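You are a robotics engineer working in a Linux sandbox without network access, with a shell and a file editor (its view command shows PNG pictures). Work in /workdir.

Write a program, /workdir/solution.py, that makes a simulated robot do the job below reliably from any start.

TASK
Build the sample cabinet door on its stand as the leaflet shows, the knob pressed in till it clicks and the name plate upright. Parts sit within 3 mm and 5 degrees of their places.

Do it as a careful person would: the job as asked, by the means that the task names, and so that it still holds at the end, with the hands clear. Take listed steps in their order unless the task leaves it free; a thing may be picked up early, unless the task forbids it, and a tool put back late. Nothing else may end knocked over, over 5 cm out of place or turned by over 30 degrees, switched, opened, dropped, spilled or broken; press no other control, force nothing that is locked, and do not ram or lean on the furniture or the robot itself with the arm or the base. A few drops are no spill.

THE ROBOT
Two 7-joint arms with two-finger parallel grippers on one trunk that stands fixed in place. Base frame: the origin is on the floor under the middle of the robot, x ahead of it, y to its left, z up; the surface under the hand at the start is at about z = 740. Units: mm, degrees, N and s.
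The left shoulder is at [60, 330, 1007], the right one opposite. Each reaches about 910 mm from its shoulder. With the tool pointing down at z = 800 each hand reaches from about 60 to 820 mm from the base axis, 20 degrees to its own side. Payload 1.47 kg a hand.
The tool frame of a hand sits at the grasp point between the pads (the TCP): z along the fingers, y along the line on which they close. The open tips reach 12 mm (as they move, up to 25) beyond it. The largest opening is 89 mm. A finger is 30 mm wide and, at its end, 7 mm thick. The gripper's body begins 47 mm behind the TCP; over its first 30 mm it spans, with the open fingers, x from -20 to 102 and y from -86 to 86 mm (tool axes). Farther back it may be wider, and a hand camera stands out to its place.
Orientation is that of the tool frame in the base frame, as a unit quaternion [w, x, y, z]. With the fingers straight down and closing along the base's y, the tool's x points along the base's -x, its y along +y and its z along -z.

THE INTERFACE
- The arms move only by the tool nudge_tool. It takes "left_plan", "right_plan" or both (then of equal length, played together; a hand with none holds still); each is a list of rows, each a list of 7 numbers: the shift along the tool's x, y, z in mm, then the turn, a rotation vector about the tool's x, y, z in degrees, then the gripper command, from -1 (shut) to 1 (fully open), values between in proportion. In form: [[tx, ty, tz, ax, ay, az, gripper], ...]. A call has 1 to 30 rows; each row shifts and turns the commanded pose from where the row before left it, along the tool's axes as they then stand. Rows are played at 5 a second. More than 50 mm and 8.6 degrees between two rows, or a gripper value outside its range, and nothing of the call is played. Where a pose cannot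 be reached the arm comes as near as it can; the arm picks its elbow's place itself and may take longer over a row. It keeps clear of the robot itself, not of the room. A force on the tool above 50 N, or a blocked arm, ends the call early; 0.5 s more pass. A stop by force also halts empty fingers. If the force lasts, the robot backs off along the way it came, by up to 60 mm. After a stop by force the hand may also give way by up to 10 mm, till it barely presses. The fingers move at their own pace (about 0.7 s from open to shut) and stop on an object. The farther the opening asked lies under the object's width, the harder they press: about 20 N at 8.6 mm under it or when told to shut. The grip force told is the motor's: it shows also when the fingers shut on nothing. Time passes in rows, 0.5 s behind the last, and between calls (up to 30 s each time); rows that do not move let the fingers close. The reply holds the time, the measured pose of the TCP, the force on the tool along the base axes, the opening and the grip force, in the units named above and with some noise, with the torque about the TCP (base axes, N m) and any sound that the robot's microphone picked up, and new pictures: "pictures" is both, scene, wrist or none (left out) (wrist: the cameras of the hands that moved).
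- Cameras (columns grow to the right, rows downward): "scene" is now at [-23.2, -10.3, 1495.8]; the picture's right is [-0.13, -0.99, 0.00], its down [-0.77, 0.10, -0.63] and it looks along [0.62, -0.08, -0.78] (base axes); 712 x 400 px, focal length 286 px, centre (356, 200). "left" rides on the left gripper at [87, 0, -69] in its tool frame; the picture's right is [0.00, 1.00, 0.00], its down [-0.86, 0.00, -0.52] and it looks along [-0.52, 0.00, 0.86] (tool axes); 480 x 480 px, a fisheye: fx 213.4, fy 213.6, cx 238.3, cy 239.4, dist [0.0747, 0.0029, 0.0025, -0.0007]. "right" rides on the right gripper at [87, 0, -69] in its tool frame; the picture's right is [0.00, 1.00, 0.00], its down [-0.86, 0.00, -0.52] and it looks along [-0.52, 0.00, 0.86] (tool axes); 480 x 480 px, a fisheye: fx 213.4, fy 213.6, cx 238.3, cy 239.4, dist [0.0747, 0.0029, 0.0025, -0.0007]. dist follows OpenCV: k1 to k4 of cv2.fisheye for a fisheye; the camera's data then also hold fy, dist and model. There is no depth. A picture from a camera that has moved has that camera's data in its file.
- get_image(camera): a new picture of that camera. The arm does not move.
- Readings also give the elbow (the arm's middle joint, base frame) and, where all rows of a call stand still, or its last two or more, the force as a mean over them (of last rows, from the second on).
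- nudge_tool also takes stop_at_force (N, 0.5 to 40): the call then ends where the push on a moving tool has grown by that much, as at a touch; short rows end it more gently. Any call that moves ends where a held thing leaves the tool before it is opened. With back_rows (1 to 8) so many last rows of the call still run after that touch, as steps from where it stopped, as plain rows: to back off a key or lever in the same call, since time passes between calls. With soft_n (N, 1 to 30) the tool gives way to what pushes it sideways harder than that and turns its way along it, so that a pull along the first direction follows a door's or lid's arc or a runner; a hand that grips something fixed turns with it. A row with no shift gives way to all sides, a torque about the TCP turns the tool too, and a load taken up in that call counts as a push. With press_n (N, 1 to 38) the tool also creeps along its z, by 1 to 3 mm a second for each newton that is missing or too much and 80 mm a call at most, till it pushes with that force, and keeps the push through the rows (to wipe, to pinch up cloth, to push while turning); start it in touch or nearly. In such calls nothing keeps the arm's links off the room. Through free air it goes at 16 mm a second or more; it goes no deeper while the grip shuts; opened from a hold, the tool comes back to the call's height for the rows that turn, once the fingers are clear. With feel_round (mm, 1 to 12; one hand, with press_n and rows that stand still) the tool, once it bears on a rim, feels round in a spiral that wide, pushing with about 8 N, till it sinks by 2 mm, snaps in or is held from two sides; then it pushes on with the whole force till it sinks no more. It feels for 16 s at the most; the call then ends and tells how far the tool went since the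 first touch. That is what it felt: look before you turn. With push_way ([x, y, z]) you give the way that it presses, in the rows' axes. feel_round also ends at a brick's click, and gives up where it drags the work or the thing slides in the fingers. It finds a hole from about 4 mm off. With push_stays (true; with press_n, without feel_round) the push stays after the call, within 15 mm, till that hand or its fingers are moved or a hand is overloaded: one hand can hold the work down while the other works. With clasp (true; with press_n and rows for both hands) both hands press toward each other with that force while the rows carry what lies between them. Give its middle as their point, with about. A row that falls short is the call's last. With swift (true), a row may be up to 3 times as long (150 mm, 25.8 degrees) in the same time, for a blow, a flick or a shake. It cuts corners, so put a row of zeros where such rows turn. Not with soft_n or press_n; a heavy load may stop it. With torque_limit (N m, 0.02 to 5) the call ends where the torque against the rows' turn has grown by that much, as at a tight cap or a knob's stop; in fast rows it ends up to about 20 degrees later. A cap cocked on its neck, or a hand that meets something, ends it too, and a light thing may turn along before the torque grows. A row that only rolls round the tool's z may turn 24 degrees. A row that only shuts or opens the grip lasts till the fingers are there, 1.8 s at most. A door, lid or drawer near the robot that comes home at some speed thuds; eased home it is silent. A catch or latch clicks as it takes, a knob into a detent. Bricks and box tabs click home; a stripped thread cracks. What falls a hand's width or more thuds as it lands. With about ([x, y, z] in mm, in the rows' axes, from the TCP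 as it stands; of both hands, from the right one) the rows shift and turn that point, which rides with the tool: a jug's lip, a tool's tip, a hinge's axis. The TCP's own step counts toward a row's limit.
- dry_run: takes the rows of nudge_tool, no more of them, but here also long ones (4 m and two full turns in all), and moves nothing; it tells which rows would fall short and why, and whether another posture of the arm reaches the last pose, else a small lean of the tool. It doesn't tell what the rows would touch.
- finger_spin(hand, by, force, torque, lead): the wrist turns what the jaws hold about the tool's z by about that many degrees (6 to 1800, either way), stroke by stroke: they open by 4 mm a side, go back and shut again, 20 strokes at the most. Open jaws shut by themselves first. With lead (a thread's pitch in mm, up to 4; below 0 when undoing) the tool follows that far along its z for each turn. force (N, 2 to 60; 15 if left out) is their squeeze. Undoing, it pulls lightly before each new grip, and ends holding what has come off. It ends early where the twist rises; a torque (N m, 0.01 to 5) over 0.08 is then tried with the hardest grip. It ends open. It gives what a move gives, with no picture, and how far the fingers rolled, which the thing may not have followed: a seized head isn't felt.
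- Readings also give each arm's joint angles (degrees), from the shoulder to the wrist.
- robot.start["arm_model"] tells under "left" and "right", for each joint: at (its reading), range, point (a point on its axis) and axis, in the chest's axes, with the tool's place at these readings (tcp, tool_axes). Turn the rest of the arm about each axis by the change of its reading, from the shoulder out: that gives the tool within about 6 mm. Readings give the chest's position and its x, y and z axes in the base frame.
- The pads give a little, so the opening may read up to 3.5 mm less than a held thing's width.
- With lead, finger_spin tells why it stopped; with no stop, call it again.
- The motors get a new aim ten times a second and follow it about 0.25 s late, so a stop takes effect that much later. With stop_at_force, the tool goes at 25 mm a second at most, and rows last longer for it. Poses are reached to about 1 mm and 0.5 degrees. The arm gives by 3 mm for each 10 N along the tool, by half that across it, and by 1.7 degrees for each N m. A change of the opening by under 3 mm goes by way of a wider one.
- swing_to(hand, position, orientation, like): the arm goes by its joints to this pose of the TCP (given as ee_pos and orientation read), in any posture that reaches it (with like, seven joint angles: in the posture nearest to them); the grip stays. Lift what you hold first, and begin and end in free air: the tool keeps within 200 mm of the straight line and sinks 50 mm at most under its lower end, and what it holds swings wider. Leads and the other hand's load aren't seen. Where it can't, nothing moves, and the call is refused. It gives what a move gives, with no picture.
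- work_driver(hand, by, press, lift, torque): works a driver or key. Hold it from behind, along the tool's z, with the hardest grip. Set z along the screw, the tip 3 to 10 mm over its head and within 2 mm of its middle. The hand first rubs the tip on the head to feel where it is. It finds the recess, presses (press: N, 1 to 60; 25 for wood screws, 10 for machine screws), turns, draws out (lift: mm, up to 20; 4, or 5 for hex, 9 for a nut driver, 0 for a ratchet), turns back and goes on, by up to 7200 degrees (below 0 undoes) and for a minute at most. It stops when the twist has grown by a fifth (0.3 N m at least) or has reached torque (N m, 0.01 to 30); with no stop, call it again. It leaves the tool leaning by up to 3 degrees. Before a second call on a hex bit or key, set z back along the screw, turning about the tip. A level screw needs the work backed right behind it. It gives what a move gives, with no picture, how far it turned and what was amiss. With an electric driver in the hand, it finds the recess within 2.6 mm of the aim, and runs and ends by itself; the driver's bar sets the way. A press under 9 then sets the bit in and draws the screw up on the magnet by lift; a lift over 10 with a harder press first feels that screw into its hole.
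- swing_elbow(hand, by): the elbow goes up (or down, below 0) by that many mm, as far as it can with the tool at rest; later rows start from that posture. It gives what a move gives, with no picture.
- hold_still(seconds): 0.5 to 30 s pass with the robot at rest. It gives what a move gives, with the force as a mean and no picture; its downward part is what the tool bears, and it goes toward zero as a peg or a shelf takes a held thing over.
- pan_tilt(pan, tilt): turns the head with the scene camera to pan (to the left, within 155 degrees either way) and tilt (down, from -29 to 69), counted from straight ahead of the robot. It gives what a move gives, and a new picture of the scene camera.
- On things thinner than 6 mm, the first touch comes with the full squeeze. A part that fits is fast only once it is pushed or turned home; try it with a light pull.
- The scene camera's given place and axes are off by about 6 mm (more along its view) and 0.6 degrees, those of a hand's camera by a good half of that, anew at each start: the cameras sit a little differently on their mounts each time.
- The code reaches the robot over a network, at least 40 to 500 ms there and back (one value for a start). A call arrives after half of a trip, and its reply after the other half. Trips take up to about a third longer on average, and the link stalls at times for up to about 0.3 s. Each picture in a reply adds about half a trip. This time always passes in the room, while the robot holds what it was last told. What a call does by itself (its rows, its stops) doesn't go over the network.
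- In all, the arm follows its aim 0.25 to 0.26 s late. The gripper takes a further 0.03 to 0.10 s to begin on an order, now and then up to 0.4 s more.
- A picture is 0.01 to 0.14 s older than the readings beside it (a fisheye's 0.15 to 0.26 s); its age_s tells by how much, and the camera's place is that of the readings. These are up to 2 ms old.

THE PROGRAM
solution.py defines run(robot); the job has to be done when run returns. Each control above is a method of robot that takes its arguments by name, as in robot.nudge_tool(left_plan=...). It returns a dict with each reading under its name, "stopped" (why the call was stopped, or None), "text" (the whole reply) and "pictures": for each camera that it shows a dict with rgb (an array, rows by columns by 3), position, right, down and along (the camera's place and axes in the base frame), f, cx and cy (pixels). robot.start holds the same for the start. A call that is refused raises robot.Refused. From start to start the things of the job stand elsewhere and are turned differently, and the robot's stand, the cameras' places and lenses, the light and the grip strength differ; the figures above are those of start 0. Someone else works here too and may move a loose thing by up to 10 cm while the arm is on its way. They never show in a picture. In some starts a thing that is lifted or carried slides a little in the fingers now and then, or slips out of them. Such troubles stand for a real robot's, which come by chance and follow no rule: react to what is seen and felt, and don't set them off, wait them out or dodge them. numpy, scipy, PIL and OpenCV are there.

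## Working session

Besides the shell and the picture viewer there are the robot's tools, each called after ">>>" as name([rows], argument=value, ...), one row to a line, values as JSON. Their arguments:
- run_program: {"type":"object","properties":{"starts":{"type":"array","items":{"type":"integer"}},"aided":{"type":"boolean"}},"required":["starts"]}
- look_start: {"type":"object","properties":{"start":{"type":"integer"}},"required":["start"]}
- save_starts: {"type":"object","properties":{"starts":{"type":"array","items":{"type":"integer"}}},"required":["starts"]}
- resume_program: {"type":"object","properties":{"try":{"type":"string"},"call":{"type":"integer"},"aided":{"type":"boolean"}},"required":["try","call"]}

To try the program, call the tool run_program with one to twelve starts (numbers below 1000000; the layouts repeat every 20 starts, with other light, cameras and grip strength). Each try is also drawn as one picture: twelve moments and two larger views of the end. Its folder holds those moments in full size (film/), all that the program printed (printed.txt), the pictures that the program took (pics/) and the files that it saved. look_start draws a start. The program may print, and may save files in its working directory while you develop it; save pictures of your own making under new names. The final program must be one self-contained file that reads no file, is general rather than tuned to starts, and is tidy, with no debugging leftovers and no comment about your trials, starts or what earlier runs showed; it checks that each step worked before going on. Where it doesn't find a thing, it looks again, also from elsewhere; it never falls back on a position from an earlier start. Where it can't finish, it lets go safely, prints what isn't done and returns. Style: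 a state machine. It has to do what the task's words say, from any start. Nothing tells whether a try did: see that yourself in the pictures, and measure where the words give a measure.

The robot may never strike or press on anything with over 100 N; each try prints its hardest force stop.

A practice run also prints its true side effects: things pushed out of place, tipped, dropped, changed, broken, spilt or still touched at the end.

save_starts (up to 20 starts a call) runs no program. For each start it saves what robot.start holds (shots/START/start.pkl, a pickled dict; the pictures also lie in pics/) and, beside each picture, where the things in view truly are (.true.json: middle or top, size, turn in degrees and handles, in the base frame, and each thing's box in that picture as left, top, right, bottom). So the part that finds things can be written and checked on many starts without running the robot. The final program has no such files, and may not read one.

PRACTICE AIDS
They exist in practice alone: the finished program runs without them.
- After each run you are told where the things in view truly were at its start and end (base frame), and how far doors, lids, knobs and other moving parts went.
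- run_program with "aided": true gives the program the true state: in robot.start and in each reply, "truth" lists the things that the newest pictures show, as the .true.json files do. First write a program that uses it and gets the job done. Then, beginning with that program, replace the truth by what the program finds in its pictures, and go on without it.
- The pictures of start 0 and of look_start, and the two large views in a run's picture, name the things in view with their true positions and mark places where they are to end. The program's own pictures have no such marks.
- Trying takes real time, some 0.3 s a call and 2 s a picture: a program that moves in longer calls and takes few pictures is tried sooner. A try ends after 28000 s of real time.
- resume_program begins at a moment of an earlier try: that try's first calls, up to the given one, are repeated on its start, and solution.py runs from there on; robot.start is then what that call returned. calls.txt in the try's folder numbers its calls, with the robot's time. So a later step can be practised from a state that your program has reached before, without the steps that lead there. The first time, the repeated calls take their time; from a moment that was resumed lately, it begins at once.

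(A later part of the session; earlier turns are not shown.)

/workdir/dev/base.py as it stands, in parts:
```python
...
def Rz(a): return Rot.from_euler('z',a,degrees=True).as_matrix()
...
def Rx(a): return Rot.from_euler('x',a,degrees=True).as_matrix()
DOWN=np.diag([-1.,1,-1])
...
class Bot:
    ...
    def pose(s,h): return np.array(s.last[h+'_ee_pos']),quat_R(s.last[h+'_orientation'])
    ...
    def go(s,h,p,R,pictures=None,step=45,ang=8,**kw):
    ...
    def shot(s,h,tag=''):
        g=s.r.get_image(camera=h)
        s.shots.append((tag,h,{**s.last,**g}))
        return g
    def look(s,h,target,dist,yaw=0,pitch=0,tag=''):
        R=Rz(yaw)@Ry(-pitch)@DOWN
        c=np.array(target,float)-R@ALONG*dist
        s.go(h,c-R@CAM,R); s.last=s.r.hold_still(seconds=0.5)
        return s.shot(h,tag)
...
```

View /workdir/runs/004_start12/film.png

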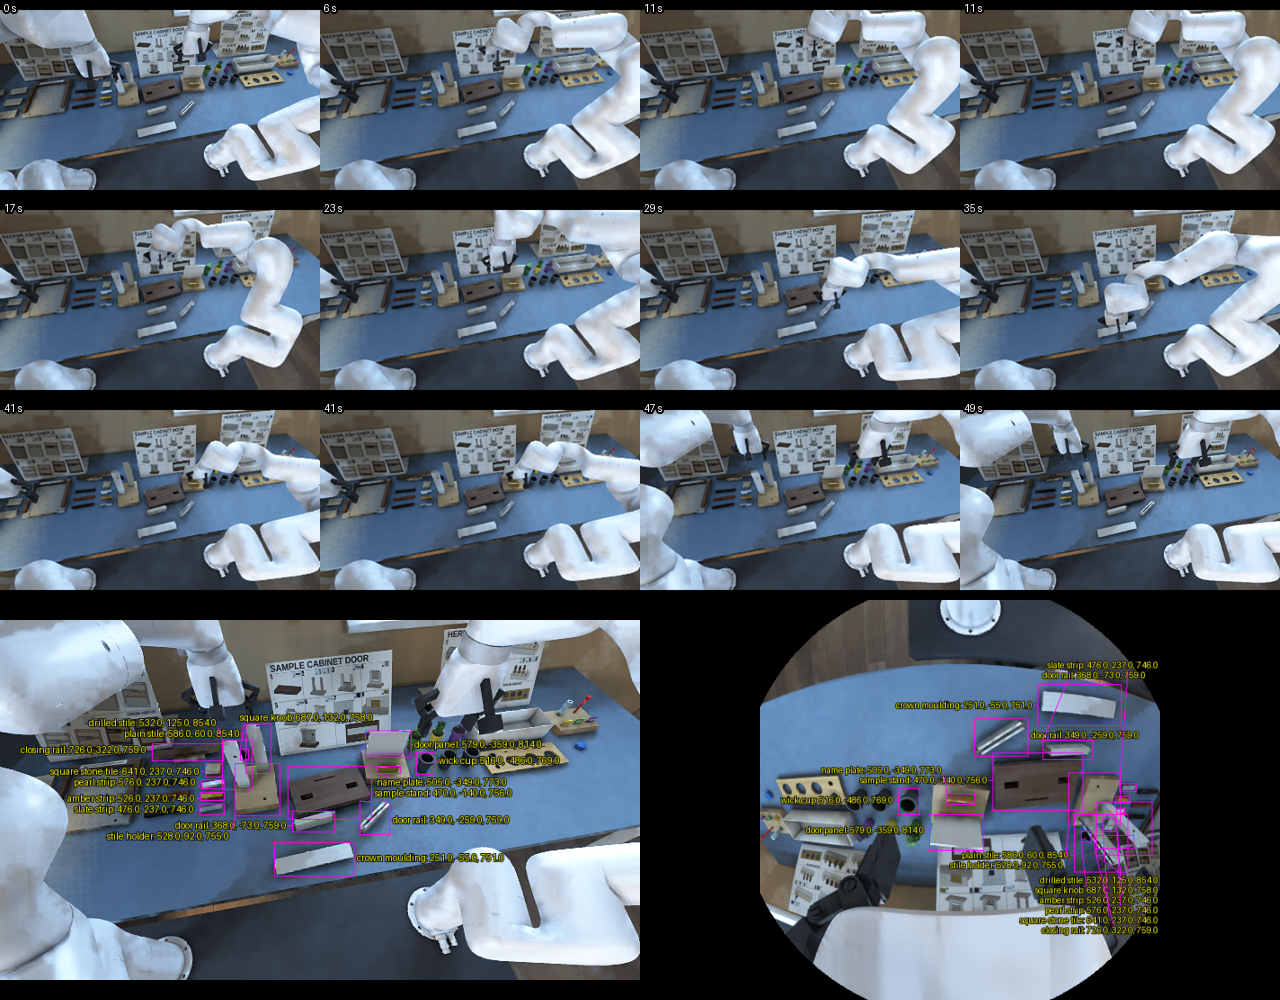

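```bash
cd /workdir && cat > dev/view.py <<'E'
import numpy as np, pickle, cv2
def project(c,P):
    P=np.asarray(P,float); d=P-c['position']
    x,y,z=d@c['right'],d@c['down'],d@c['along']
    if 'dist' in c:
        r=np.hypot(x,y)+1e-9; th=np.arctan2(r,z); k=c['dist']; t2=th*th
        td=th*(1+t2*(k[0]+t2*(k[1]+t2*(k[2]+t2*k[3]))))
        return np.stack([c['cx']+c['f']*td*x/r,c['cy']+c['fy']*td*y/r],-1)
    return np.stack([c['cx']+c['f']*x/z,c['cy']+c['f']*y/z],-1)
def plane(c,o,u,v,w,h,s):
    U,V=np.meshgrid((np.arange(int(w*s))+.5)/s-w/2,(np.arange(int(h*s))+.5)/s-h/2)
    P=np.array(o,float)+U[...,None]*np.array(u,float)+V[...,None]*np.array(v,float)
    m=project(c,P).astype(np.float32)
    return cv2.remap(c['rgb'],m[...,0],m[...,1],cv2.INTER_CUBIC)
def save(n,im): cv2.imwrite(n,np.ascontiguousarray(im[...,::-1]))
def grid(ims,n):
    h=max(i.shape[0] for i in ims); w=max(i.shape[1] for i in ims)
    out=np.zeros((h*((len(ims)+n-1)//n),w*n,3),np.uint8)
    for k,i in enumerate(ims): out[(k//n)*h:(k//n)*h+i.shape[0],(k%n)*w:(k%n)*w+i.shape[1]]=i
    return out
E
python3 - <<'E'
import sys; sys.path.insert(0,'dev')
from view import *
S=pickle.load(open('runs/004_start12/shots.pkl','rb'))
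ims=[cv2.resize(s[2]['pictures'][s[1]]['rgb'][::-1,::-1],None,fx=1.5,fy=1.5,interpolation=cv2.INTER_CUBIC) for s in S]
save('pics/a.png',grid(ims[:4],2)); save('pics/b.png',grid(ims[4:8],2)); save('pics/c.png',grid(ims[8:],2))
E
```

```text
(no output)
```

View /workdir/pics/a.png

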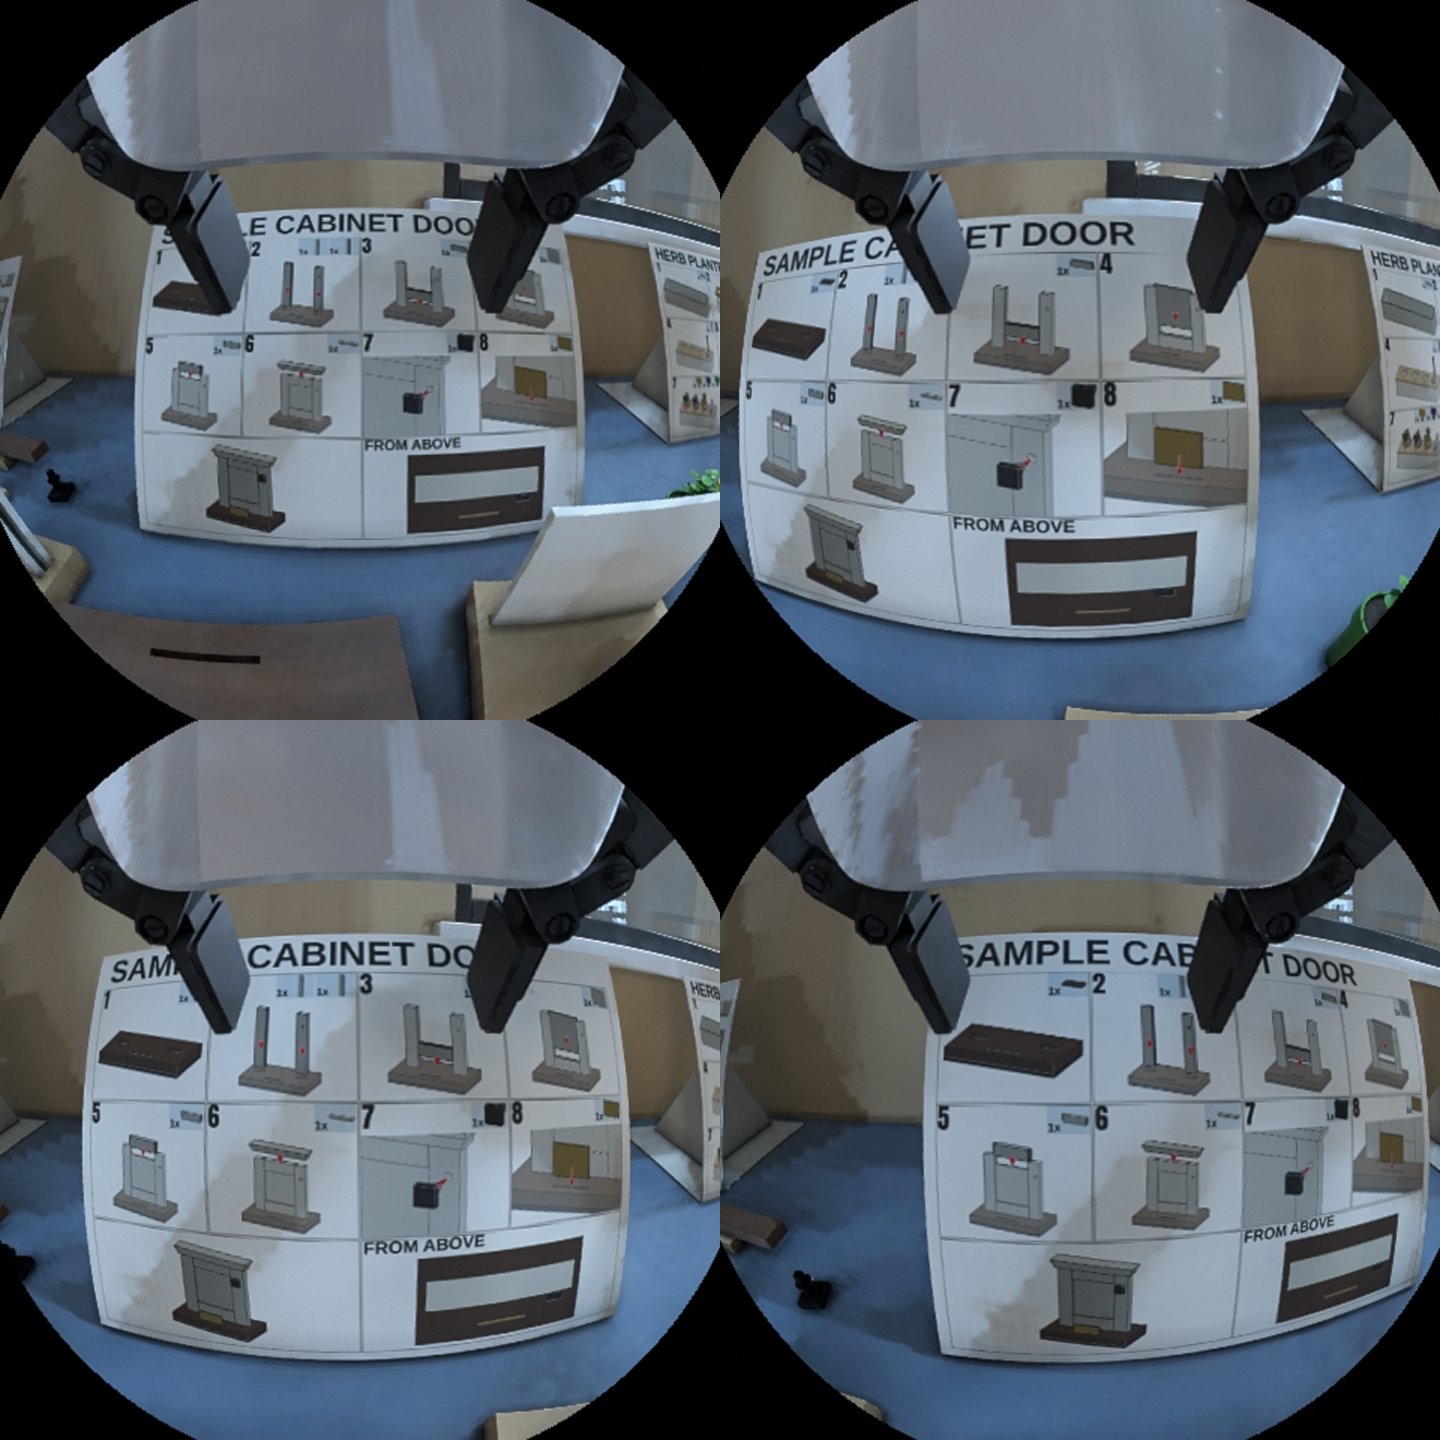

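View /workdir/pics/b.png

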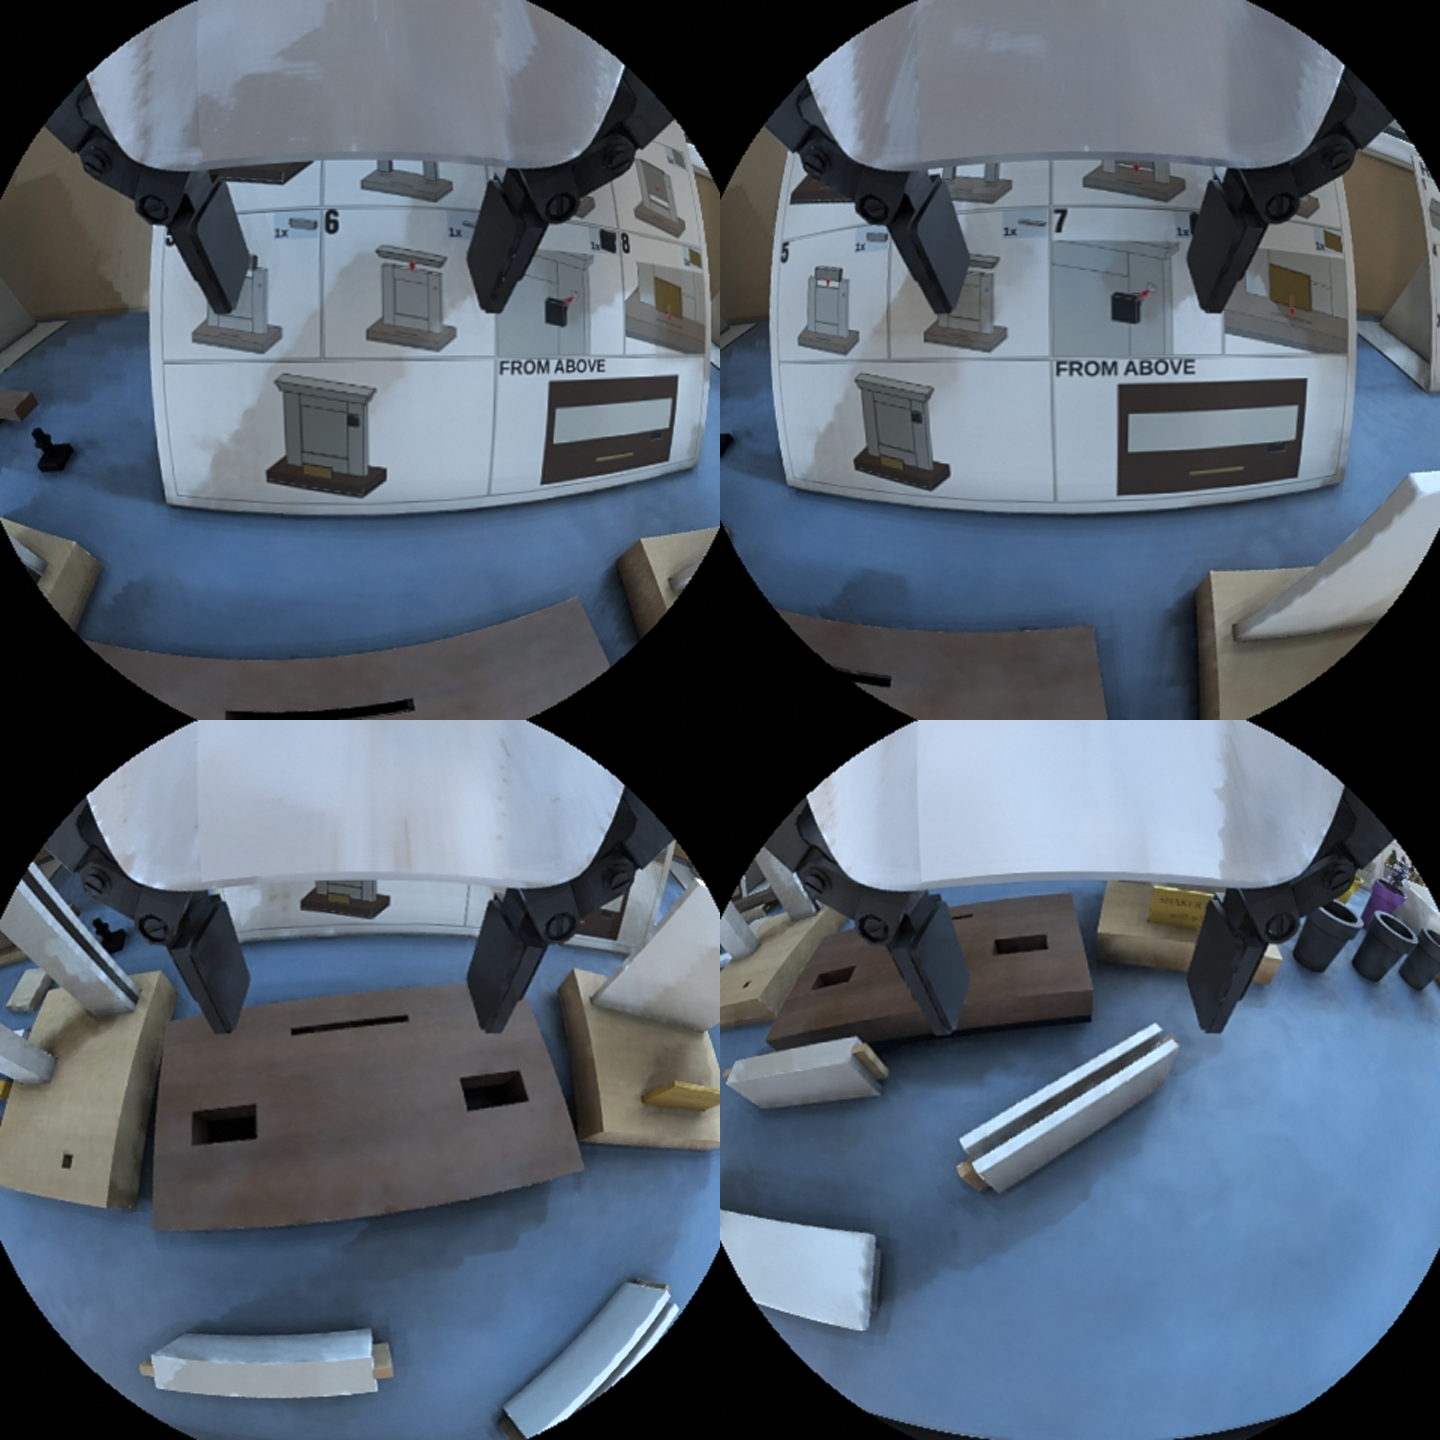

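View /workdir/pics/c.png

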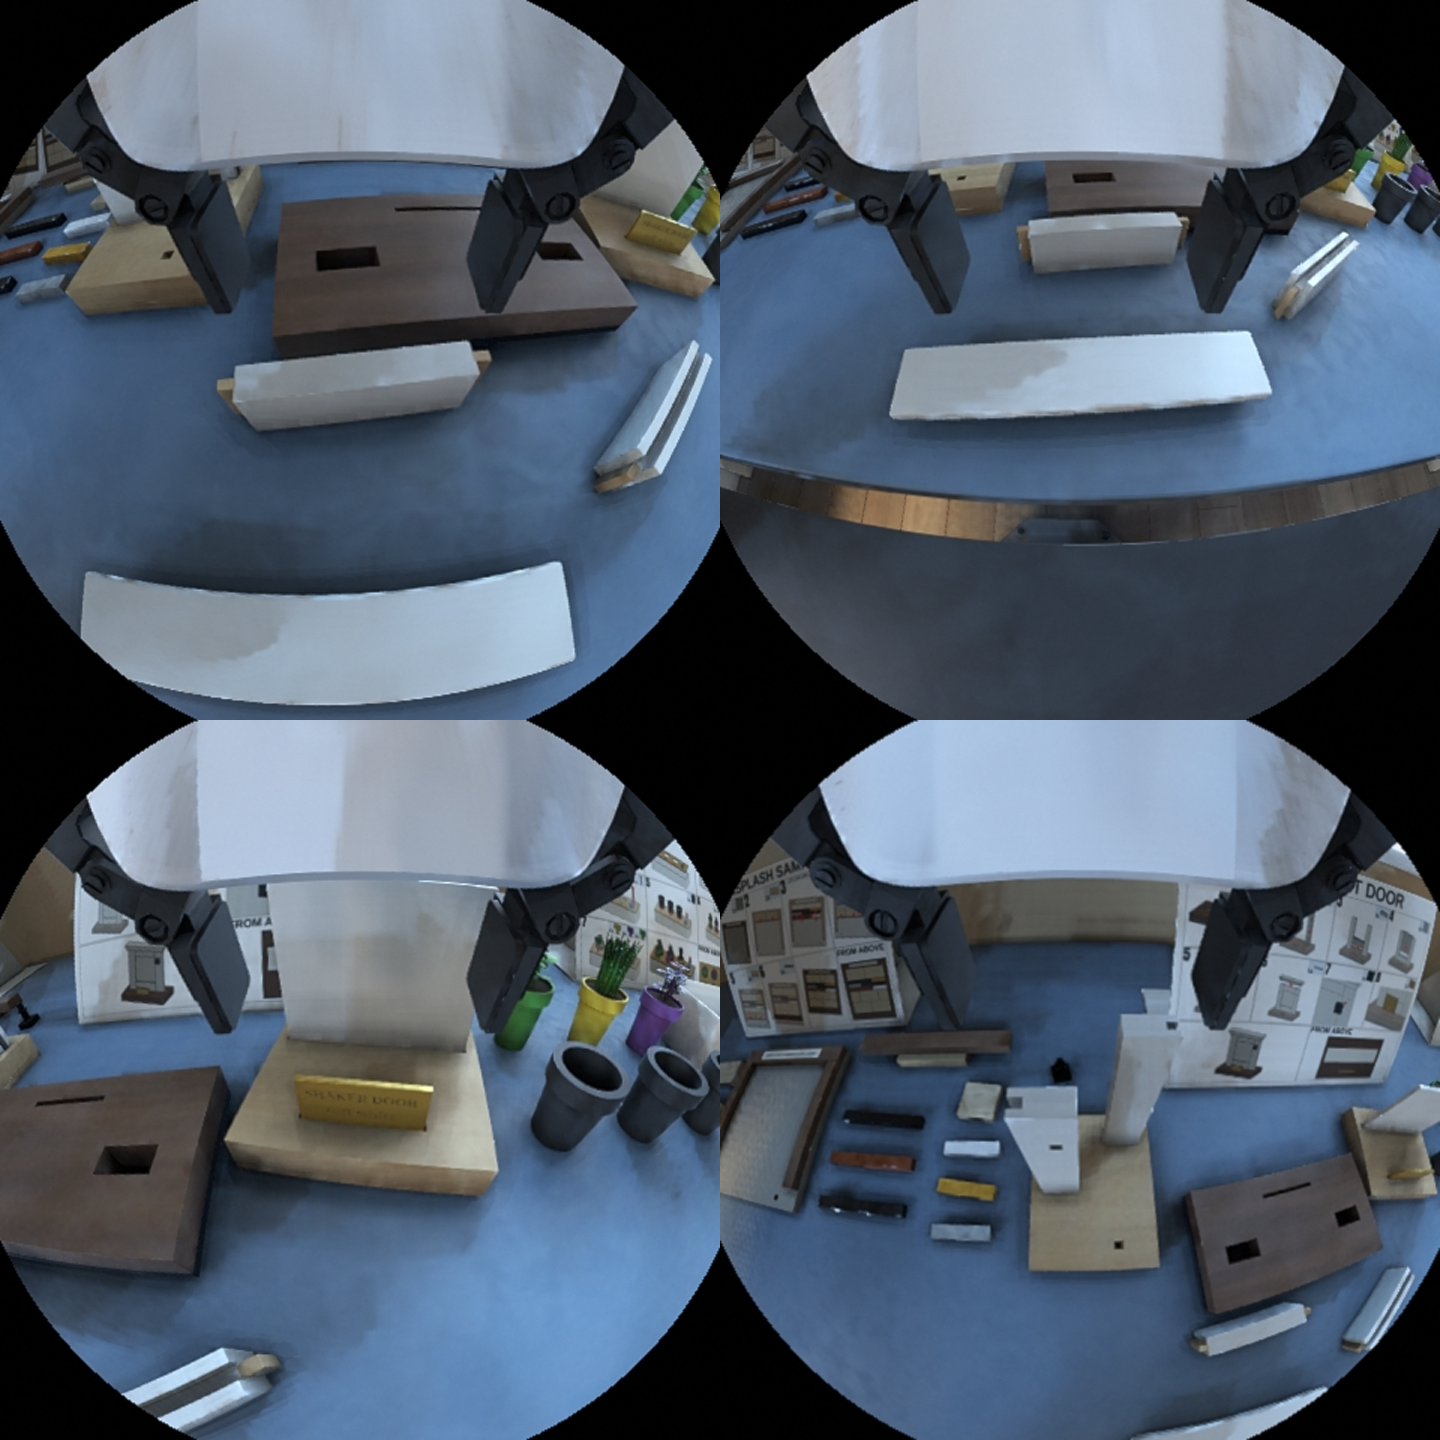

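```bash
cd /workdir && cat > dev/e2.py <<'E'
def run(robot):
    b=Bot(robot); h='right'
    b.go('left',[300,400,1100],DOWN)
    cp,cR=b.pose(h)
    def mv(p,R=None,hold=0,**kw):
        nonlocal cp,cR
        R=cR if R is None else R; p=np.array(p,float)
        rows=b.rows(h,p,R,p0=cp,R0=cR,**kw)+[[0,0,0,0,0,0,1]]*hold
        b.last=robot.nudge_tool(right_plan=rows); d=p-cp; cp,cR=p,R
        p1,R1=b.pose(h)
        print(np.round(d,1),'err',np.round(p1-p,1),np.round(Rot.from_matrix(R1@R.T).as_rotvec(degrees=True),2),b.last['time'])
    mv([450,-100,950],DOWN)
    for i in range(3): mv(cp)
    for d in ([0,1,0],[0,-1,0],[1,0,0],[-1,0,0],[0,0,1],[0,0,-1]):
        for i in range(5): mv(cp+np.array(d)*0.7)
    for d in ([0,50,0],[0,-50,0],[50,0,0],[-50,0,0],[0,0,50],[0,0,-50]):
        mv(cp+d); mv(cp)
    for i in range(2):
        mv(cp+[0,0,-40],step=4); mv(cp+[0,0,40],step=4)
    r=robot.dry_run(right_plan=[[-600,0,0,0,0,0,1]]); print(r)
    r=robot.dry_run(right_plan=[[0,0,0,0,0,-90,1]]); print(r)
    r=robot.dry_run(right_plan=[[0,0,0,0,0,180,1]]); print(r)
    for g in (0.5,0,-0.5,-0.8,-1):
        b.last=robot.nudge_tool(right_plan=[[0,0,0,0,0,0,g]]); print(g,b.last['right_opening'],b.last['right_gripper_force'],b.last['time'])
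        b.shot(h,'g%s'%g)
    b.save()
E
cat dev/base.py dev/e2.py > solution.py
```

```text
(no output)
```

>>> run_program(starts=[2])

```text
start 2: the program ran to its end; ended at 60 s after 64 calls; force stops 0; side effects: none; picture: runs/005_start2/film.png
truly, at the start (base frame, mm): sample stand middle [498.0, -82.0, 756.0], turned -91.0 degrees; plain stile middle [578.0, 124.0, 854.0], turned -96.0 degrees; drilled stile middle [532.0, 195.0, 854.0], turned -96.0 degrees; door rail middle [362.0, -290.0, 759.0], turned -84.0 degrees; door rail middle [351.0, -45.0, 759.0], turned -75.0 degrees; door panel middle [524.0, -297.0, 814.0], turned -84.0 degrees; crown moulding middle [276.0, -142.0, 751.0], turned -92.0 degrees; name plate middle [450.0, -305.0, 773.0], turned -84.0 degrees; square knob middle [397.0, 183.0, 758.0], turned 136.0 degrees; stile holder middle [523.0, 163.0, 755.0], turned -96.0 degrees; slate strip middle [476.0, 287.0, 746.0], turned -87.0 degrees; amber strip middle [526.0, 287.0, 746.0], turned -94.0 degrees; pearl strip middle [576.0, 287.0, 746.0], turned -88.0 degrees; square stone tile middle [641.0, 287.0, 746.0], turned -96.0 degrees; black strip middle [491.0, 427.0, 746.0], turned -88.0 degrees; copper strip middle [551.0, 427.0, 746.0], turned -89.0 degrees
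truly, at the end (base frame, mm): sample stand middle [498.0, -82.0, 756.0], turned -91.0 degrees; plain stile middle [578.0, 124.0, 854.0], turned -96.0 degrees; drilled stile middle [532.0, 195.0, 854.0], turned -96.0 degrees; door rail middle [362.0, -290.0, 759.0], turned -84.0 degrees; door rail middle [351.0, -45.0, 759.0], turned -75.0 degrees; door panel middle [524.0, -297.0, 814.0], turned -84.0 degrees; crown moulding middle [276.0, -142.0, 751.0], turned -92.0 degrees; name plate middle [450.0, -305.0, 773.0], turned -84.0 degrees; square knob middle [397.0, 183.0, 758.0], turned 136.0 degrees; panel holder middle [489.0, -300.0, 754.0], turned -84.0 degrees; stile holder middle [523.0, 163.0, 755.0], turned -96.0 degrees; leaflet middle [794.0, -131.0, 873.0], turned -95.0 degrees; wick cup middle [516.0, -436.0, 769.0], turned -90.0 degrees; black strip middle [491.0, 427.0, 746.0], turned -88.0 degrees; basil pot middle [621.0, -436.0, 791.0], turned -90.0 degrees; slate strip middle [476.0, 287.0, 746.0], turned -87.0 degrees
 2. ] [0. 0. 0.] 21.3
[-0.7  0.   0. ] err [-0.2  0.4  1.7] [0. 0. 0.] 22.2
[-0.7  0.   0. ] err [0.6 0.4 0.7] [ 0.    0.   -0.11] 23.0
[0.  0.  0.7] err [-0.5  0.5  1.2] [0. 0. 0.] 23.9
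[0.  0.  0.7] err [0.5 0.4 1.1] [ 0.    0.   -0.11] 24.8
[0.  0.  0.7] err [0.4 0.5 0.4] [0. 0. 0.] 25.6
[0.  0.  0.7] err [0.  0.4 0.3] [0. 0. 0.] 26.6
[0.  0.  0.7] err [-0.7  0.7  0.7] [0. 0. 0.] 27.4
[ 0.   0.  -0.7] err [-1.   0.4  0.4] [ 0.    0.   -0.11] 28.3
[ 0.   0.  -0.7] err [0.1 0.4 0.9] [ 0.    0.   -0.11] 29.1
[ 0.   0.  -0.7] err [0.  0.1 0.7] [ 0.    0.   -0.11] 30.0
[ 0.   0.  -0.7] err [-0.1  0.2  0.2] [ 0.    0.   -0.11] 30.8
[ 0.   0.  -0.7] err [-0.9  0.5  0. ] [0. 0. 0.] 31.7
[ 0. 50.  0.] err [-1.1  1.7  0.8] [-0.11  0.   -0.11] 32.7
[0. 0. 0.] err [-1.3  1.8  0.6] [0. 0. 0.] 33.5
[  0. -50.   0.] err [-0.4  3.4  2.2] [0.11 0.   0.  ] 34.6
[0. 0. 0.] err [-0.3  3.1  1.9] [0. 0. 0.] 35.4
[50.  0.  0.] err [-0.2  3.   3.8] [ 0.    0.11 -0.11] 36.5
[0. 0. 0.] err [-0.6  3.   3.3] [0. 0. 0.] 37.3
[-50.   0.   0.] err [-1.2  2.4  0.2] [ 0.   -0.11  0.  ] 38.4
[0. 0. 0.] err [-1.2  2.4  0.2] [0. 0. 0.] 39.2
[ 0.  0. 50.] err [-0.3  2.   1.5] [ 0.   -0.11  0.  ] 40.3
[0. 0. 0.] err [0.  2.2 1.8] [ 0.    0.   -0.11] 41.2
[  0.   0. -50.] err [-0.4  0.7  0. ] [ 0.    0.11 -0.11] 42.2
[0. 0. 0.] err [-0.4  0.5  0.2] [ 0.    0.   -0.11] 43.0
[  0.   0. -40.] err [-0.4  0.9  0.6] [ 0.    0.   -0.11] 45.7
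[ 0.  0. 40.] err [1.4 2.1 0.3] [0. 0. 0.] 48.3
[  0.   0. -40.] err [-0.5  0.6 -0.1] [0. 0. 0.] 51.0
[ 0.  0. 40.] err [-0.9  0.5  0.4] [0. 0. 0.] 53.6
{'stopped': None, 'text': 'right hand would fall short: row 1 (row 1: the arm is stretched; short by 336.0 mm and 0.0 degrees; no clear posture reaches the last pose from here)', 'right hand would fall short': 'row 1 (row 1: the arm is stretched; short by 336.0 mm and 0.0 degrees; no clear posture reaches the last pose from here)', 'pictures': {}}
{'stopped': None, 'text': 'right hand would fall short: row 1 (row 1: joint 7 at its end (1 is at the shoulder); short by 1.0 mm and 10.0 degrees; another posture of the arm reaches the last pose)', 'right hand would fall short': 'row 1 (row 1: joint 7 at its end (1 is at the shoulder); short by 1.0 mm and 10.0 degrees; another posture of the arm reaches the last pose)', 'pictures': {}}
{'stopped': None, 'text': 'every row is in reach', 'every row is in reach': '', 'pictures': {}}
0.5 66.5 0.0 55.0
0 44.1 0.2 56.3
-0.5 22.1 0.0 57.6
-0.8 8.0 0.0 58.8
-1 0.2 22.0 60.1
```

```bash
cd /workdir && cat runs/005*/printed.txt | cut -c1-700
```

```text
left go [ 300.  400. 1100.] err [-0.2  1.5  1.7] [-0.23 -0.11 -0.11] t 1.8 [38.3, -55.1, -28.8, 129.4, -23.6, 100.9, -164.0]
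[  83.6   38.9 -160.6] err [0.3 1.5 0.1] [-0.11  0.23 -0.11] 3.5
[0. 0. 0.] err [ 0.2  1.4 -0.2] [0. 0. 0.] 4.3
[0. 0. 0.] err [ 0.2  1.4 -0.1] [ 0.    0.   -0.11] 5.1
[0. 0. 0.] err [ 0.2  1.4 -0.1] [ 0.    0.   -0.11] 6.0
[0.  0.7 0. ] err [ 0.2  0.7 -0.1] [ 0.    0.   -0.11] 6.8
[0.  0.7 0. ] err [-0.5  1.2  0.1] [ 0.    0.   -0.11] 7.7
[0.  0.7 0. ] err [0.3 0.2 0.1] [ 0.    0.   -0.11] 8.6
[0.  0.7 0. ] err [0.4 0.8 0. ] [0. 0. 0.] 9.4
[0.  0.7 0. ] err [ 0.5 -0.   1. ] [0. 0. 0.] 10.3
[ 0.  -0.7  0. ] err [-0.5  0.8  0. ] [0. 0. 0.] 11.1
[ 0.  -0.7  0. ] err [-0.8  0.6  0.3] [ 0.    0.   -0.11] 12.0
[ 0.  -0.7  0. ] err [-0.9  0.2  1.2] [ 0.    0.   -0.11] 12.8
[ 0.  -0.7  0. ] err [-0.9  1.   1. ] [0. 0. 0.] 13.7
[ 0.  -0.7  0. ] err [-1.   0.8  1.1] [ 0.    0.   -0.11] 14.5
[0.7 0.  0. ] err [-0.6  0.5  0.9] [ 0.    0.   -0.11] 15.3
[0.7 0.  0. ] err [-0.1  0.5  1. ] [ 0.    0.   -0.11] 16.1
[0.7 0.  0. ] err [0.3 0.1 1.1] [ 0.    0.   -0.11] 17.0
[0.7 0.  0. ] err [-0.5  0.2  1.1] [0. 0. 0.] 17.8
[0.7 0.  0. ] err [0.1 1.3 1.1] [ 0.    0.   -0.11] 18.6
[-0.7  0.   0. ] err [0.5 1.2 1. ] [0. 0. 0.] 19.5
[-0.7  0.   0. ] err [1.2 1.2 1. ] [0. 0. 0.] 20.5
[-0.7  0.   0. ] err [0.7 0.3 2. ] [0. 0. 0.] 21.3
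[-0.7  0.   0. ] err [-0.2  0.4  1.7] [0. 0. 0.] 22.2
[-0.7  0.   0. ] err [0.6 0.4 0.7] [ 0.    0.   -0.11] 23.0
[0.  0.  0.7] err [-0.5  0.5  1.2] [0. 0. 0.] 23.9
[0.  0.  0.7] err [0.5 0.4 1.1] [ 0.    0.   -0.11] 24.8
[0.  0.  0.7] err [0.4 0.5 0.4] [0. 0. 0.] 25.6
[0.  0.  0.7] err [0.  0.4 0.3] [0. 0. 0.] 26.6
[0.  0.  0.7] err [-0.7  0.7  0.7] [0. 0. 0.] 27.4
[ 0.   0.  -0.7] err [-1.   0.4  0.4] [ 0.    0.   -0.11] 28.3
[ 0.   0.  -0.7] err [0.1 0.4 0.9] [ 0.    0.   -0.11] 29.1
[ 0.   0.  -0.7] err [0.  0.1 0.7] [ 0.    0.   -0.11] 30.0
[ 0.   0.  -0.7] err [-0.1  0.2  0.2] [ 0.    0.   -0.11] 30.8
[ 0.   0.  -0.7] err [-0.9  0.5  0. ] [0. 0. 0.] 31.7
[ 0. 50.  0.] err [-1.1  1.7  0.8] [-0.11  0.   -0.11] 32.7
[0. 0. 0.] err [-1.3  1.8  0.6] [0. 0. 0.] 33.5
[  0. -50.   0.] err [-0.4  3.4  2.2] [0.11 0.   0.  ] 34.6
[0. 0. 0.] err [-0.3  3.1  1.9] [0. 0. 0.] 35.4
[50.  0.  0.] err [-0.2  3.   3.8] [ 0.    0.11 -0.11] 36.5
[0. 0. 0.] err [-0.6  3.   3.3] [0. 0. 0.] 37.3
[-50.   0.   0.] err [-1.2  2.4  0.2] [ 0.   -0.11  0.  ] 38.4
[0. 0. 0.] err [-1.2  2.4  0.2] [0. 0. 0.] 39.2
[ 0.  0. 50.] err [-0.3  2.   1.5] [ 0.   -0.11  0.  ] 40.3
[0. 0. 0.] err [0.  2.2 1.8] [ 0.    0.   -0.11] 41.2
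[  0.   0. -50.] err [-0.4  0.7  0. ] [ 0.    0.11 -0.11] 42.2
[0. 0. 0.] err [-0.4  0.5  0.2] [ 0.    0.   -0.11] 43.0
[  0.   0. -40.] err [-0.4  0.9  0.6] [ 0.    0.   -0.11] 45.7
[ 0.  0. 40.] err [1.4 2.1 0.3] [0. 0. 0.] 48.3
[  0.   0. -40.] err [-0.5  0.6 -0.1] [0. 0. 0.] 51.0
[ 0.  0. 40.] err [-0.9  0.5  0.4] [0. 0. 0.] 53.6
{'stopped': None, 'text': 'right hand would fall short: row 1 (row 1: the arm is stretched; short by 336.0 mm and 0.0 degrees; no clear posture reaches the last pose from here)', 'right hand would fall short': 'row 1 (row 1: the arm is stretched; short by 336.0 mm and 0.0 degrees; no clear posture reaches the last pose from here)', 'pictures': {}}
{'stopped': None, 'text': 'right hand would fall short: row 1 (row 1: joint 7 at its end (1 is at the shoulder); short by 1.0 mm and 10.0 degrees; another posture of the arm reaches the last pose)', 'right hand would fall short': 'row 1 (row 1: joint 7 at its end (1 is at the shoulder); short by 1.0 mm and 10.0 degrees; another posture of the arm reaches the last pose)', 'pictures': {}}
{'stopped': None, 'text': 'every row is in reach', 'every row is in reach': '', 'pictures': {}}
0.5 66.5 0.0 55.0
0 44.1 0.2 56.3
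-0.5 22.1 0.0 57.6
-0.8 8.0 0.0 58.8
-1 0.2 22.0 60.1
```

```bash
cd /workdir && cat >> dev/view.py <<'E'
def ticks(im,w,h,s,step=10):
    im=im.copy()
    for u in np.arange(-(w//2//step)*step,w/2,step):
        x=int((u+w/2)*s); cv2.line(im,(x,0),(x,8),(255,255,0),1)
        if u%(2*step)==0: cv2.putText(im,str(int(u)),(x-10,20),0,0.35,(255,255,0),1)
    for v in np.arange(-(h//2//step)*step,h/2,step):
        y=int((v+h/2)*s); cv2.line(im,(0,y),(8,y),(255,255,0),1)
        if v%(2*step)==0: cv2.putText(im,str(int(v)),(10,y+4),0,0.35,(255,255,0),1)
    return im
def gam(im,g=0.6): return (255*(im/255.)**g).astype(np.uint8)
E
python3 - <<'E'
import sys; sys.path.insert(0,'dev')
from view import *; from base import *
S=pickle.load(open('runs/004_start12/shots.pkl','rb'))
t,h,d=S[6]; c=d['pictures'][h]
print([x for x in d['truth'] if 'stand' in x['name']])
R=Rz(97)
im=plane(c,[517,-122,772],R[:,0],-R[:,1],280,160,4)
save('pics/a.png',ticks(gam(im),280,160,4))
E
```

```text
[{'name': 'sample stand', 'centre': [517.0, -122.0, 756.0], 'size': [240.0, 130.0, 32.0], 'yaw': 97.0, 'tilt': 0, 'foot_top_z': [740.0, 772.0]}]
```

View /workdir/pics/a.png

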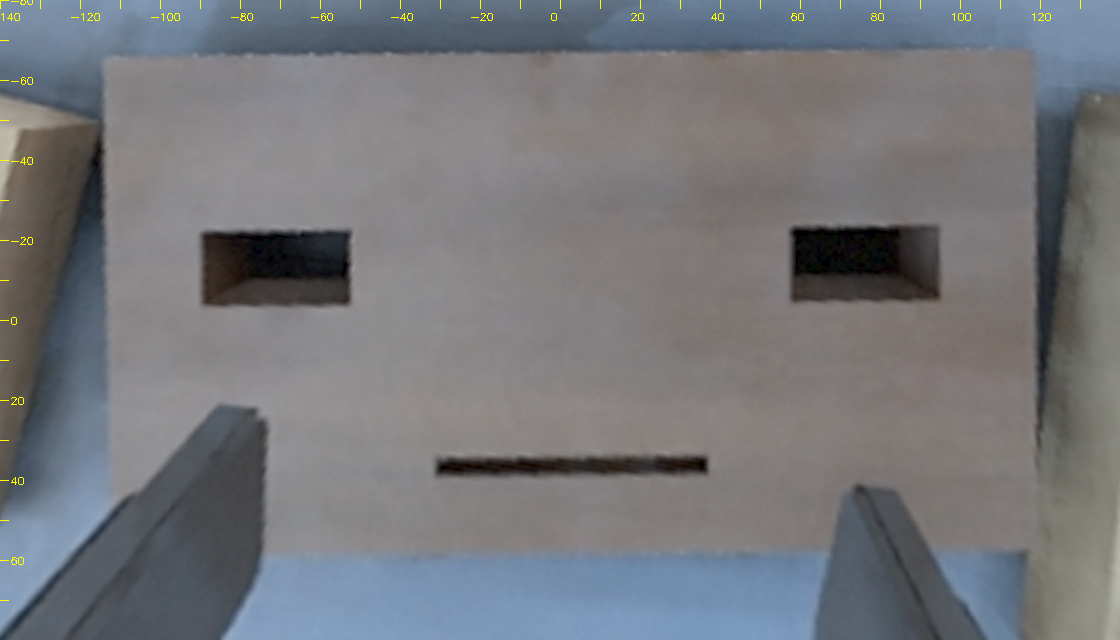

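```bash
cd /workdir && cat > dev/e3.py <<'E'
def run(robot):
    b=Bot(robot)
    def grip(h,g):
        b.grip[h]=g; b.last=robot.nudge_tool(**{h+'_plan':[[0,0,0,0,0,0,g]]}); print('grip',h,g,b.last[h+'_opening'],b.last[h+'_gripper_force'])
    def weigh(h):
        b.last=robot.hold_still(seconds=2); print('weigh',b.last[h+'_mean force'],b.last[h+'_ft_torque'])
    b.go('right',[330,-330,1100],DOWN)
    b.go('left',[350,183,1020],DOWN)
    b.look('left',[397,183,765],135,0,0,'knob')
    b.look('left',[397,183,765],135,0,35,'knob')
    b.look('left',[397,183,765],135,-45,35,'knob')
    b.go('left',[330,230,1000],DOWN)
    b.look('left',[522,195,930],135,0,35,'dstile')
    b.look('left',[532,195,955],135,0,0,'dstile')
    b.look('left',[532,195,955],135,-80,0,'dstile')
    b.go('left',[400,330,1100],DOWN)
    # rail close-ups
    b.go('right',[362,-290,950],DOWN)
    b.look('right',[362,-290,770],130,0,0,'rail')
    b.look('right',[368,-345,770],130,60,20,'rail')
    b.look('right',[498,-82,772],170,0,-10,'stand')
    b.look('right',[498,-82,772],170,90,-10,'stand')
    # crown
    R=Rz(88)@DOWN
    b.go('right',[276,-142,900],R)
    b.go('right',[276,-142,769],R); b.shot('right','crown0')
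    grip('right',-1)
    b.go('right',[276,-142,950],R); weigh('right'); b.shot('right','crown1')
    R2=Rx(80)@Rz(90)@DOWN
    b.go('right',[380,-120,1020],R)
    b.go('right',[380,-120,1020],R2)
    b.look('left',[380,-95,1016],160,-90,45,'under')
    b.look('left',[300,-95,1016],140,-90,45,'under')
    b.look('left',[380,-95,1016],170,-90,0,'under')
    b.go('left',[400,330,1100],DOWN)
    b.go('right',[276,-142,950],R)
    b.go('right',[276,-142,770],R); grip('right',1)
    b.go('right',[276,-242,1050],R)
    b.save()
E
cat dev/base.py dev/e3.py > solution.py
```

```text
(no output)
```

>>> run_program(starts=[2], aided=true)

```text
start 2: the program ran to its end; ended at 78 s after 58 calls; force stops 0; side effects: none; picture: runs/006_start2/film.png
truly, at the start (base frame, mm): sample stand middle [498.0, -82.0, 756.0], turned -91.0 degrees; plain stile middle [578.0, 124.0, 854.0], turned -96.0 degrees; drilled stile middle [532.0, 195.0, 854.0], turned -96.0 degrees; door rail middle [362.0, -290.0, 759.0], turned -84.0 degrees; door rail middle [351.0, -45.0, 759.0], turned -75.0 degrees; door panel middle [524.0, -297.0, 814.0], turned -84.0 degrees; crown moulding middle [276.0, -142.0, 751.0], turned -92.0 degrees; name plate middle [450.0, -305.0, 773.0], turned -84.0 degrees; square knob middle [397.0, 183.0, 758.0], turned 136.0 degrees; stile holder middle [523.0, 163.0, 755.0], turned -96.0 degrees; slate strip middle [476.0, 287.0, 746.0], turned -87.0 degrees; amber strip middle [526.0, 287.0, 746.0], turned -94.0 degrees; pearl strip middle [576.0, 287.0, 746.0], turned -88.0 degrees; square stone tile middle [641.0, 287.0, 746.0], turned -96.0 degrees; black strip middle [491.0, 427.0, 746.0], turned -88.0 degrees; copper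 strip middle [551.0, 427.0, 746.0], turned -89.0 degrees
truly, at the end (base frame, mm): sample stand middle [498.0, -82.0, 756.0], turned -91.0 degrees; plain stile middle [578.0, 124.0, 854.0], turned -96.0 degrees; drilled stile middle [532.0, 195.0, 854.0], turned -96.0 degrees; door rail middle [362.0, -290.0, 759.0], turned -84.0 degrees; door rail middle [351.0, -45.0, 759.0], turned -75.0 degrees; door panel middle [524.0, -297.0, 814.0], turned -84.0 degrees; crown moulding middle [276.0, -143.0, 751.0], turned -92.0 degrees; name plate middle [450.0, -305.0, 773.0], turned -84.0 degrees; square knob middle [397.0, 183.0, 758.0], turned 136.0 degrees; slate strip middle [476.0, 287.0, 746.0], turned -87.0 degrees; panel holder middle [489.0, -300.0, 754.0], turned -84.0 degrees; black strip middle [491.0, 427.0, 746.0], turned -88.0 degrees; amber strip middle [526.0, 287.0, 746.0], turned -94.0 degrees; copper strip middle [551.0, 427.0, 746.0], turned -89.0 degrees; pearl strip middle [576.0, 287.0, 746.0], turned -88.0 degrees; stile holder middle [523.0, 163.0, 755.0], turned -96.0 degrees
001.6] err [-0.2 -0.1  0.3] [ 0.31  0.19 -0.18] t 24.2 [-144.7, -43.9, 139.4, 56.0, -153.4, -88.3, -77.6]
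left go [ 400.  330. 1100.] err [-0.8  1.1  1.1] [-0.34  0.    0.  ] t 28.4 [-115.0, -8.6, 105.8, 91.6, -171.4, -86.1, -9.6]
right go [ 362. -290.  950.] err [-0.4  1.8  1.9] [-0.11  0.23 -0.11] t 29.9 [49.1, -40.0, -35.7, 147.7, -23.8, 68.7, -150.4]
right go [ 381.8 -290.   812.3] err [ 2.3 -2.6 -1.7] [0.   0.23 0.34] t 31.3 [58.3, -16.1, -55.1, 156.5, -23.1, 35.3, -156.8]
right go [ 370.1 -341.4  816.5] err [ 5.  16.1 -2.4] [ -2.78   5.09 -17.5 ] t 34.7 [67.2, -96.7, -83.8, 159.3, -85.4, 83.6, -175.7]
right go [510.5 -82.  847.5] err [ 0.4  0.2 -1.4] [-0.01 -0.13 -0.11] t 38.9 [146.8, -76.2, -87.9, 100.9, -66.9, 93.1, -111.8]
right go [498.  -69.5 847.5] err [ 0.6 -5.   1.6] [  0.07   0.38 -17.1 ] t 43.8 [156.1, -96.9, -70.5, 102.5, -91.6, 120.4, -175.5]
right go [ 276. -142.  900.] err [-0.2 -2.3  2.5] [-0.25 -0.24 -0.11] t 47.1 [130.9, -101.7, -58.3, 149.8, -67.9, 116.0, -165.5]
right go [ 276. -142.  769.] err [2.  2.6 0.4] [-0.08  0.24 -0.11] t 48.4 [118.5, -96.3, -87.7, 157.6, -90.1, 96.8, -171.9]
grip right -1 44.7 28.4
right go [ 276. -142.  950.] err [-3.3  3.  -3.9] [ 0.32 -0.01  0.3 ] t 52.0 [128.5, -89.0, -53.4, 145.7, -58.0, 108.5, -168.4]
weigh [-0.05, -0.06, -0.83] [-0.01, 0.02, -0.01]
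right go [ 380. -120. 1020.] err [ 1.9 -2.1  2.3] [-0.08  0.08 -0.27] t 56.1 [146.3, -89.6, -48.1, 118.3, -66.5, 125.9, -175.4]
right go [ 380. -120. 1020.] err [-1.4 -0.4  0.5] [-58.64   1.41  -1.69] t 57.6 [150.0, -115.7, -33.7, 129.6, -76.6, 127.4, -175.2]
left go [ 380.   -50.  1067.1] err [ 2.  -0.4 -3.9] [ 0.28 -0.15  0.06] t 61.2 [-23.0, 19.4, 64.9, 96.8, -156.9, -48.4, -65.4]
left go [ 300.   -69.4 1062.3] err [ 0.3 -1.5  2.1] [-0.08 -0.   -0.  ] t 63.8 [-60.2, 5.7, 101.3, 111.3, -139.8, -45.7, -73.0]
left go [ 380.   -94.2 1092.6] err [-21.6   6.2  -6.5] [-11.12   0.24   0.08] t 67.0 [-119.6, -42.0, 151.0, 38.7, -152.2, -94.8, -46.4]
left go [ 400.  330. 1100.] err [-1.6  2.3  1.5] [-0.23 -0.46  0.23] t 71.4 [-111.0, -8.5, 101.7, 92.1, -171.4, -85.8, -9.6]
right go [ 276. -142.  950.] err [-2.2 -4.2  0.7] [0.16 0.16 0.06] t 72.8 [140.1, -103.7, -48.4, 143.7, -62.2, 124.8, -160.5]
right go [ 276. -142.  770.] err [0.2 1.7 0. ] [ 0.08  0.08 -0.11] t 74.5 [117.9, -95.8, -87.7, 158.2, -89.9, 96.2, -171.9]
grip right 1 88.8 0.1
right go [ 276. -242. 1050.] err [0.3 2.8 1.1] [-0.   -0.16  0.38] t 77.9 [127.3, -92.9, -32.4, 134.4, -44.3, 129.7, -171.1]
```

```bash
cd /workdir && python3 - <<'E'
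import sys; sys.path.insert(0,'dev')
from view import *
import glob
S=pickle.load(open(glob.glob('runs/006*/shots.pkl')[0],'rb'))
ims=[gam(cv2.resize(s[2]['pictures'][s[1]]['rgb'][::-1,::-1][130:350,130:350],None,fx=2.2,fy=2.2,interpolation=cv2.INTER_CUBIC)) for s in S]
save('pics/a.png',grid(ims[:6],3))
ims=[s[2]['pictures'][s[1]]['rgb'][::-1,::-1] for s in S]
save('pics/b.png',grid([ims[i] for i in (7,10,11,12,13,14)],3))
E
```

```text
(no output)
```

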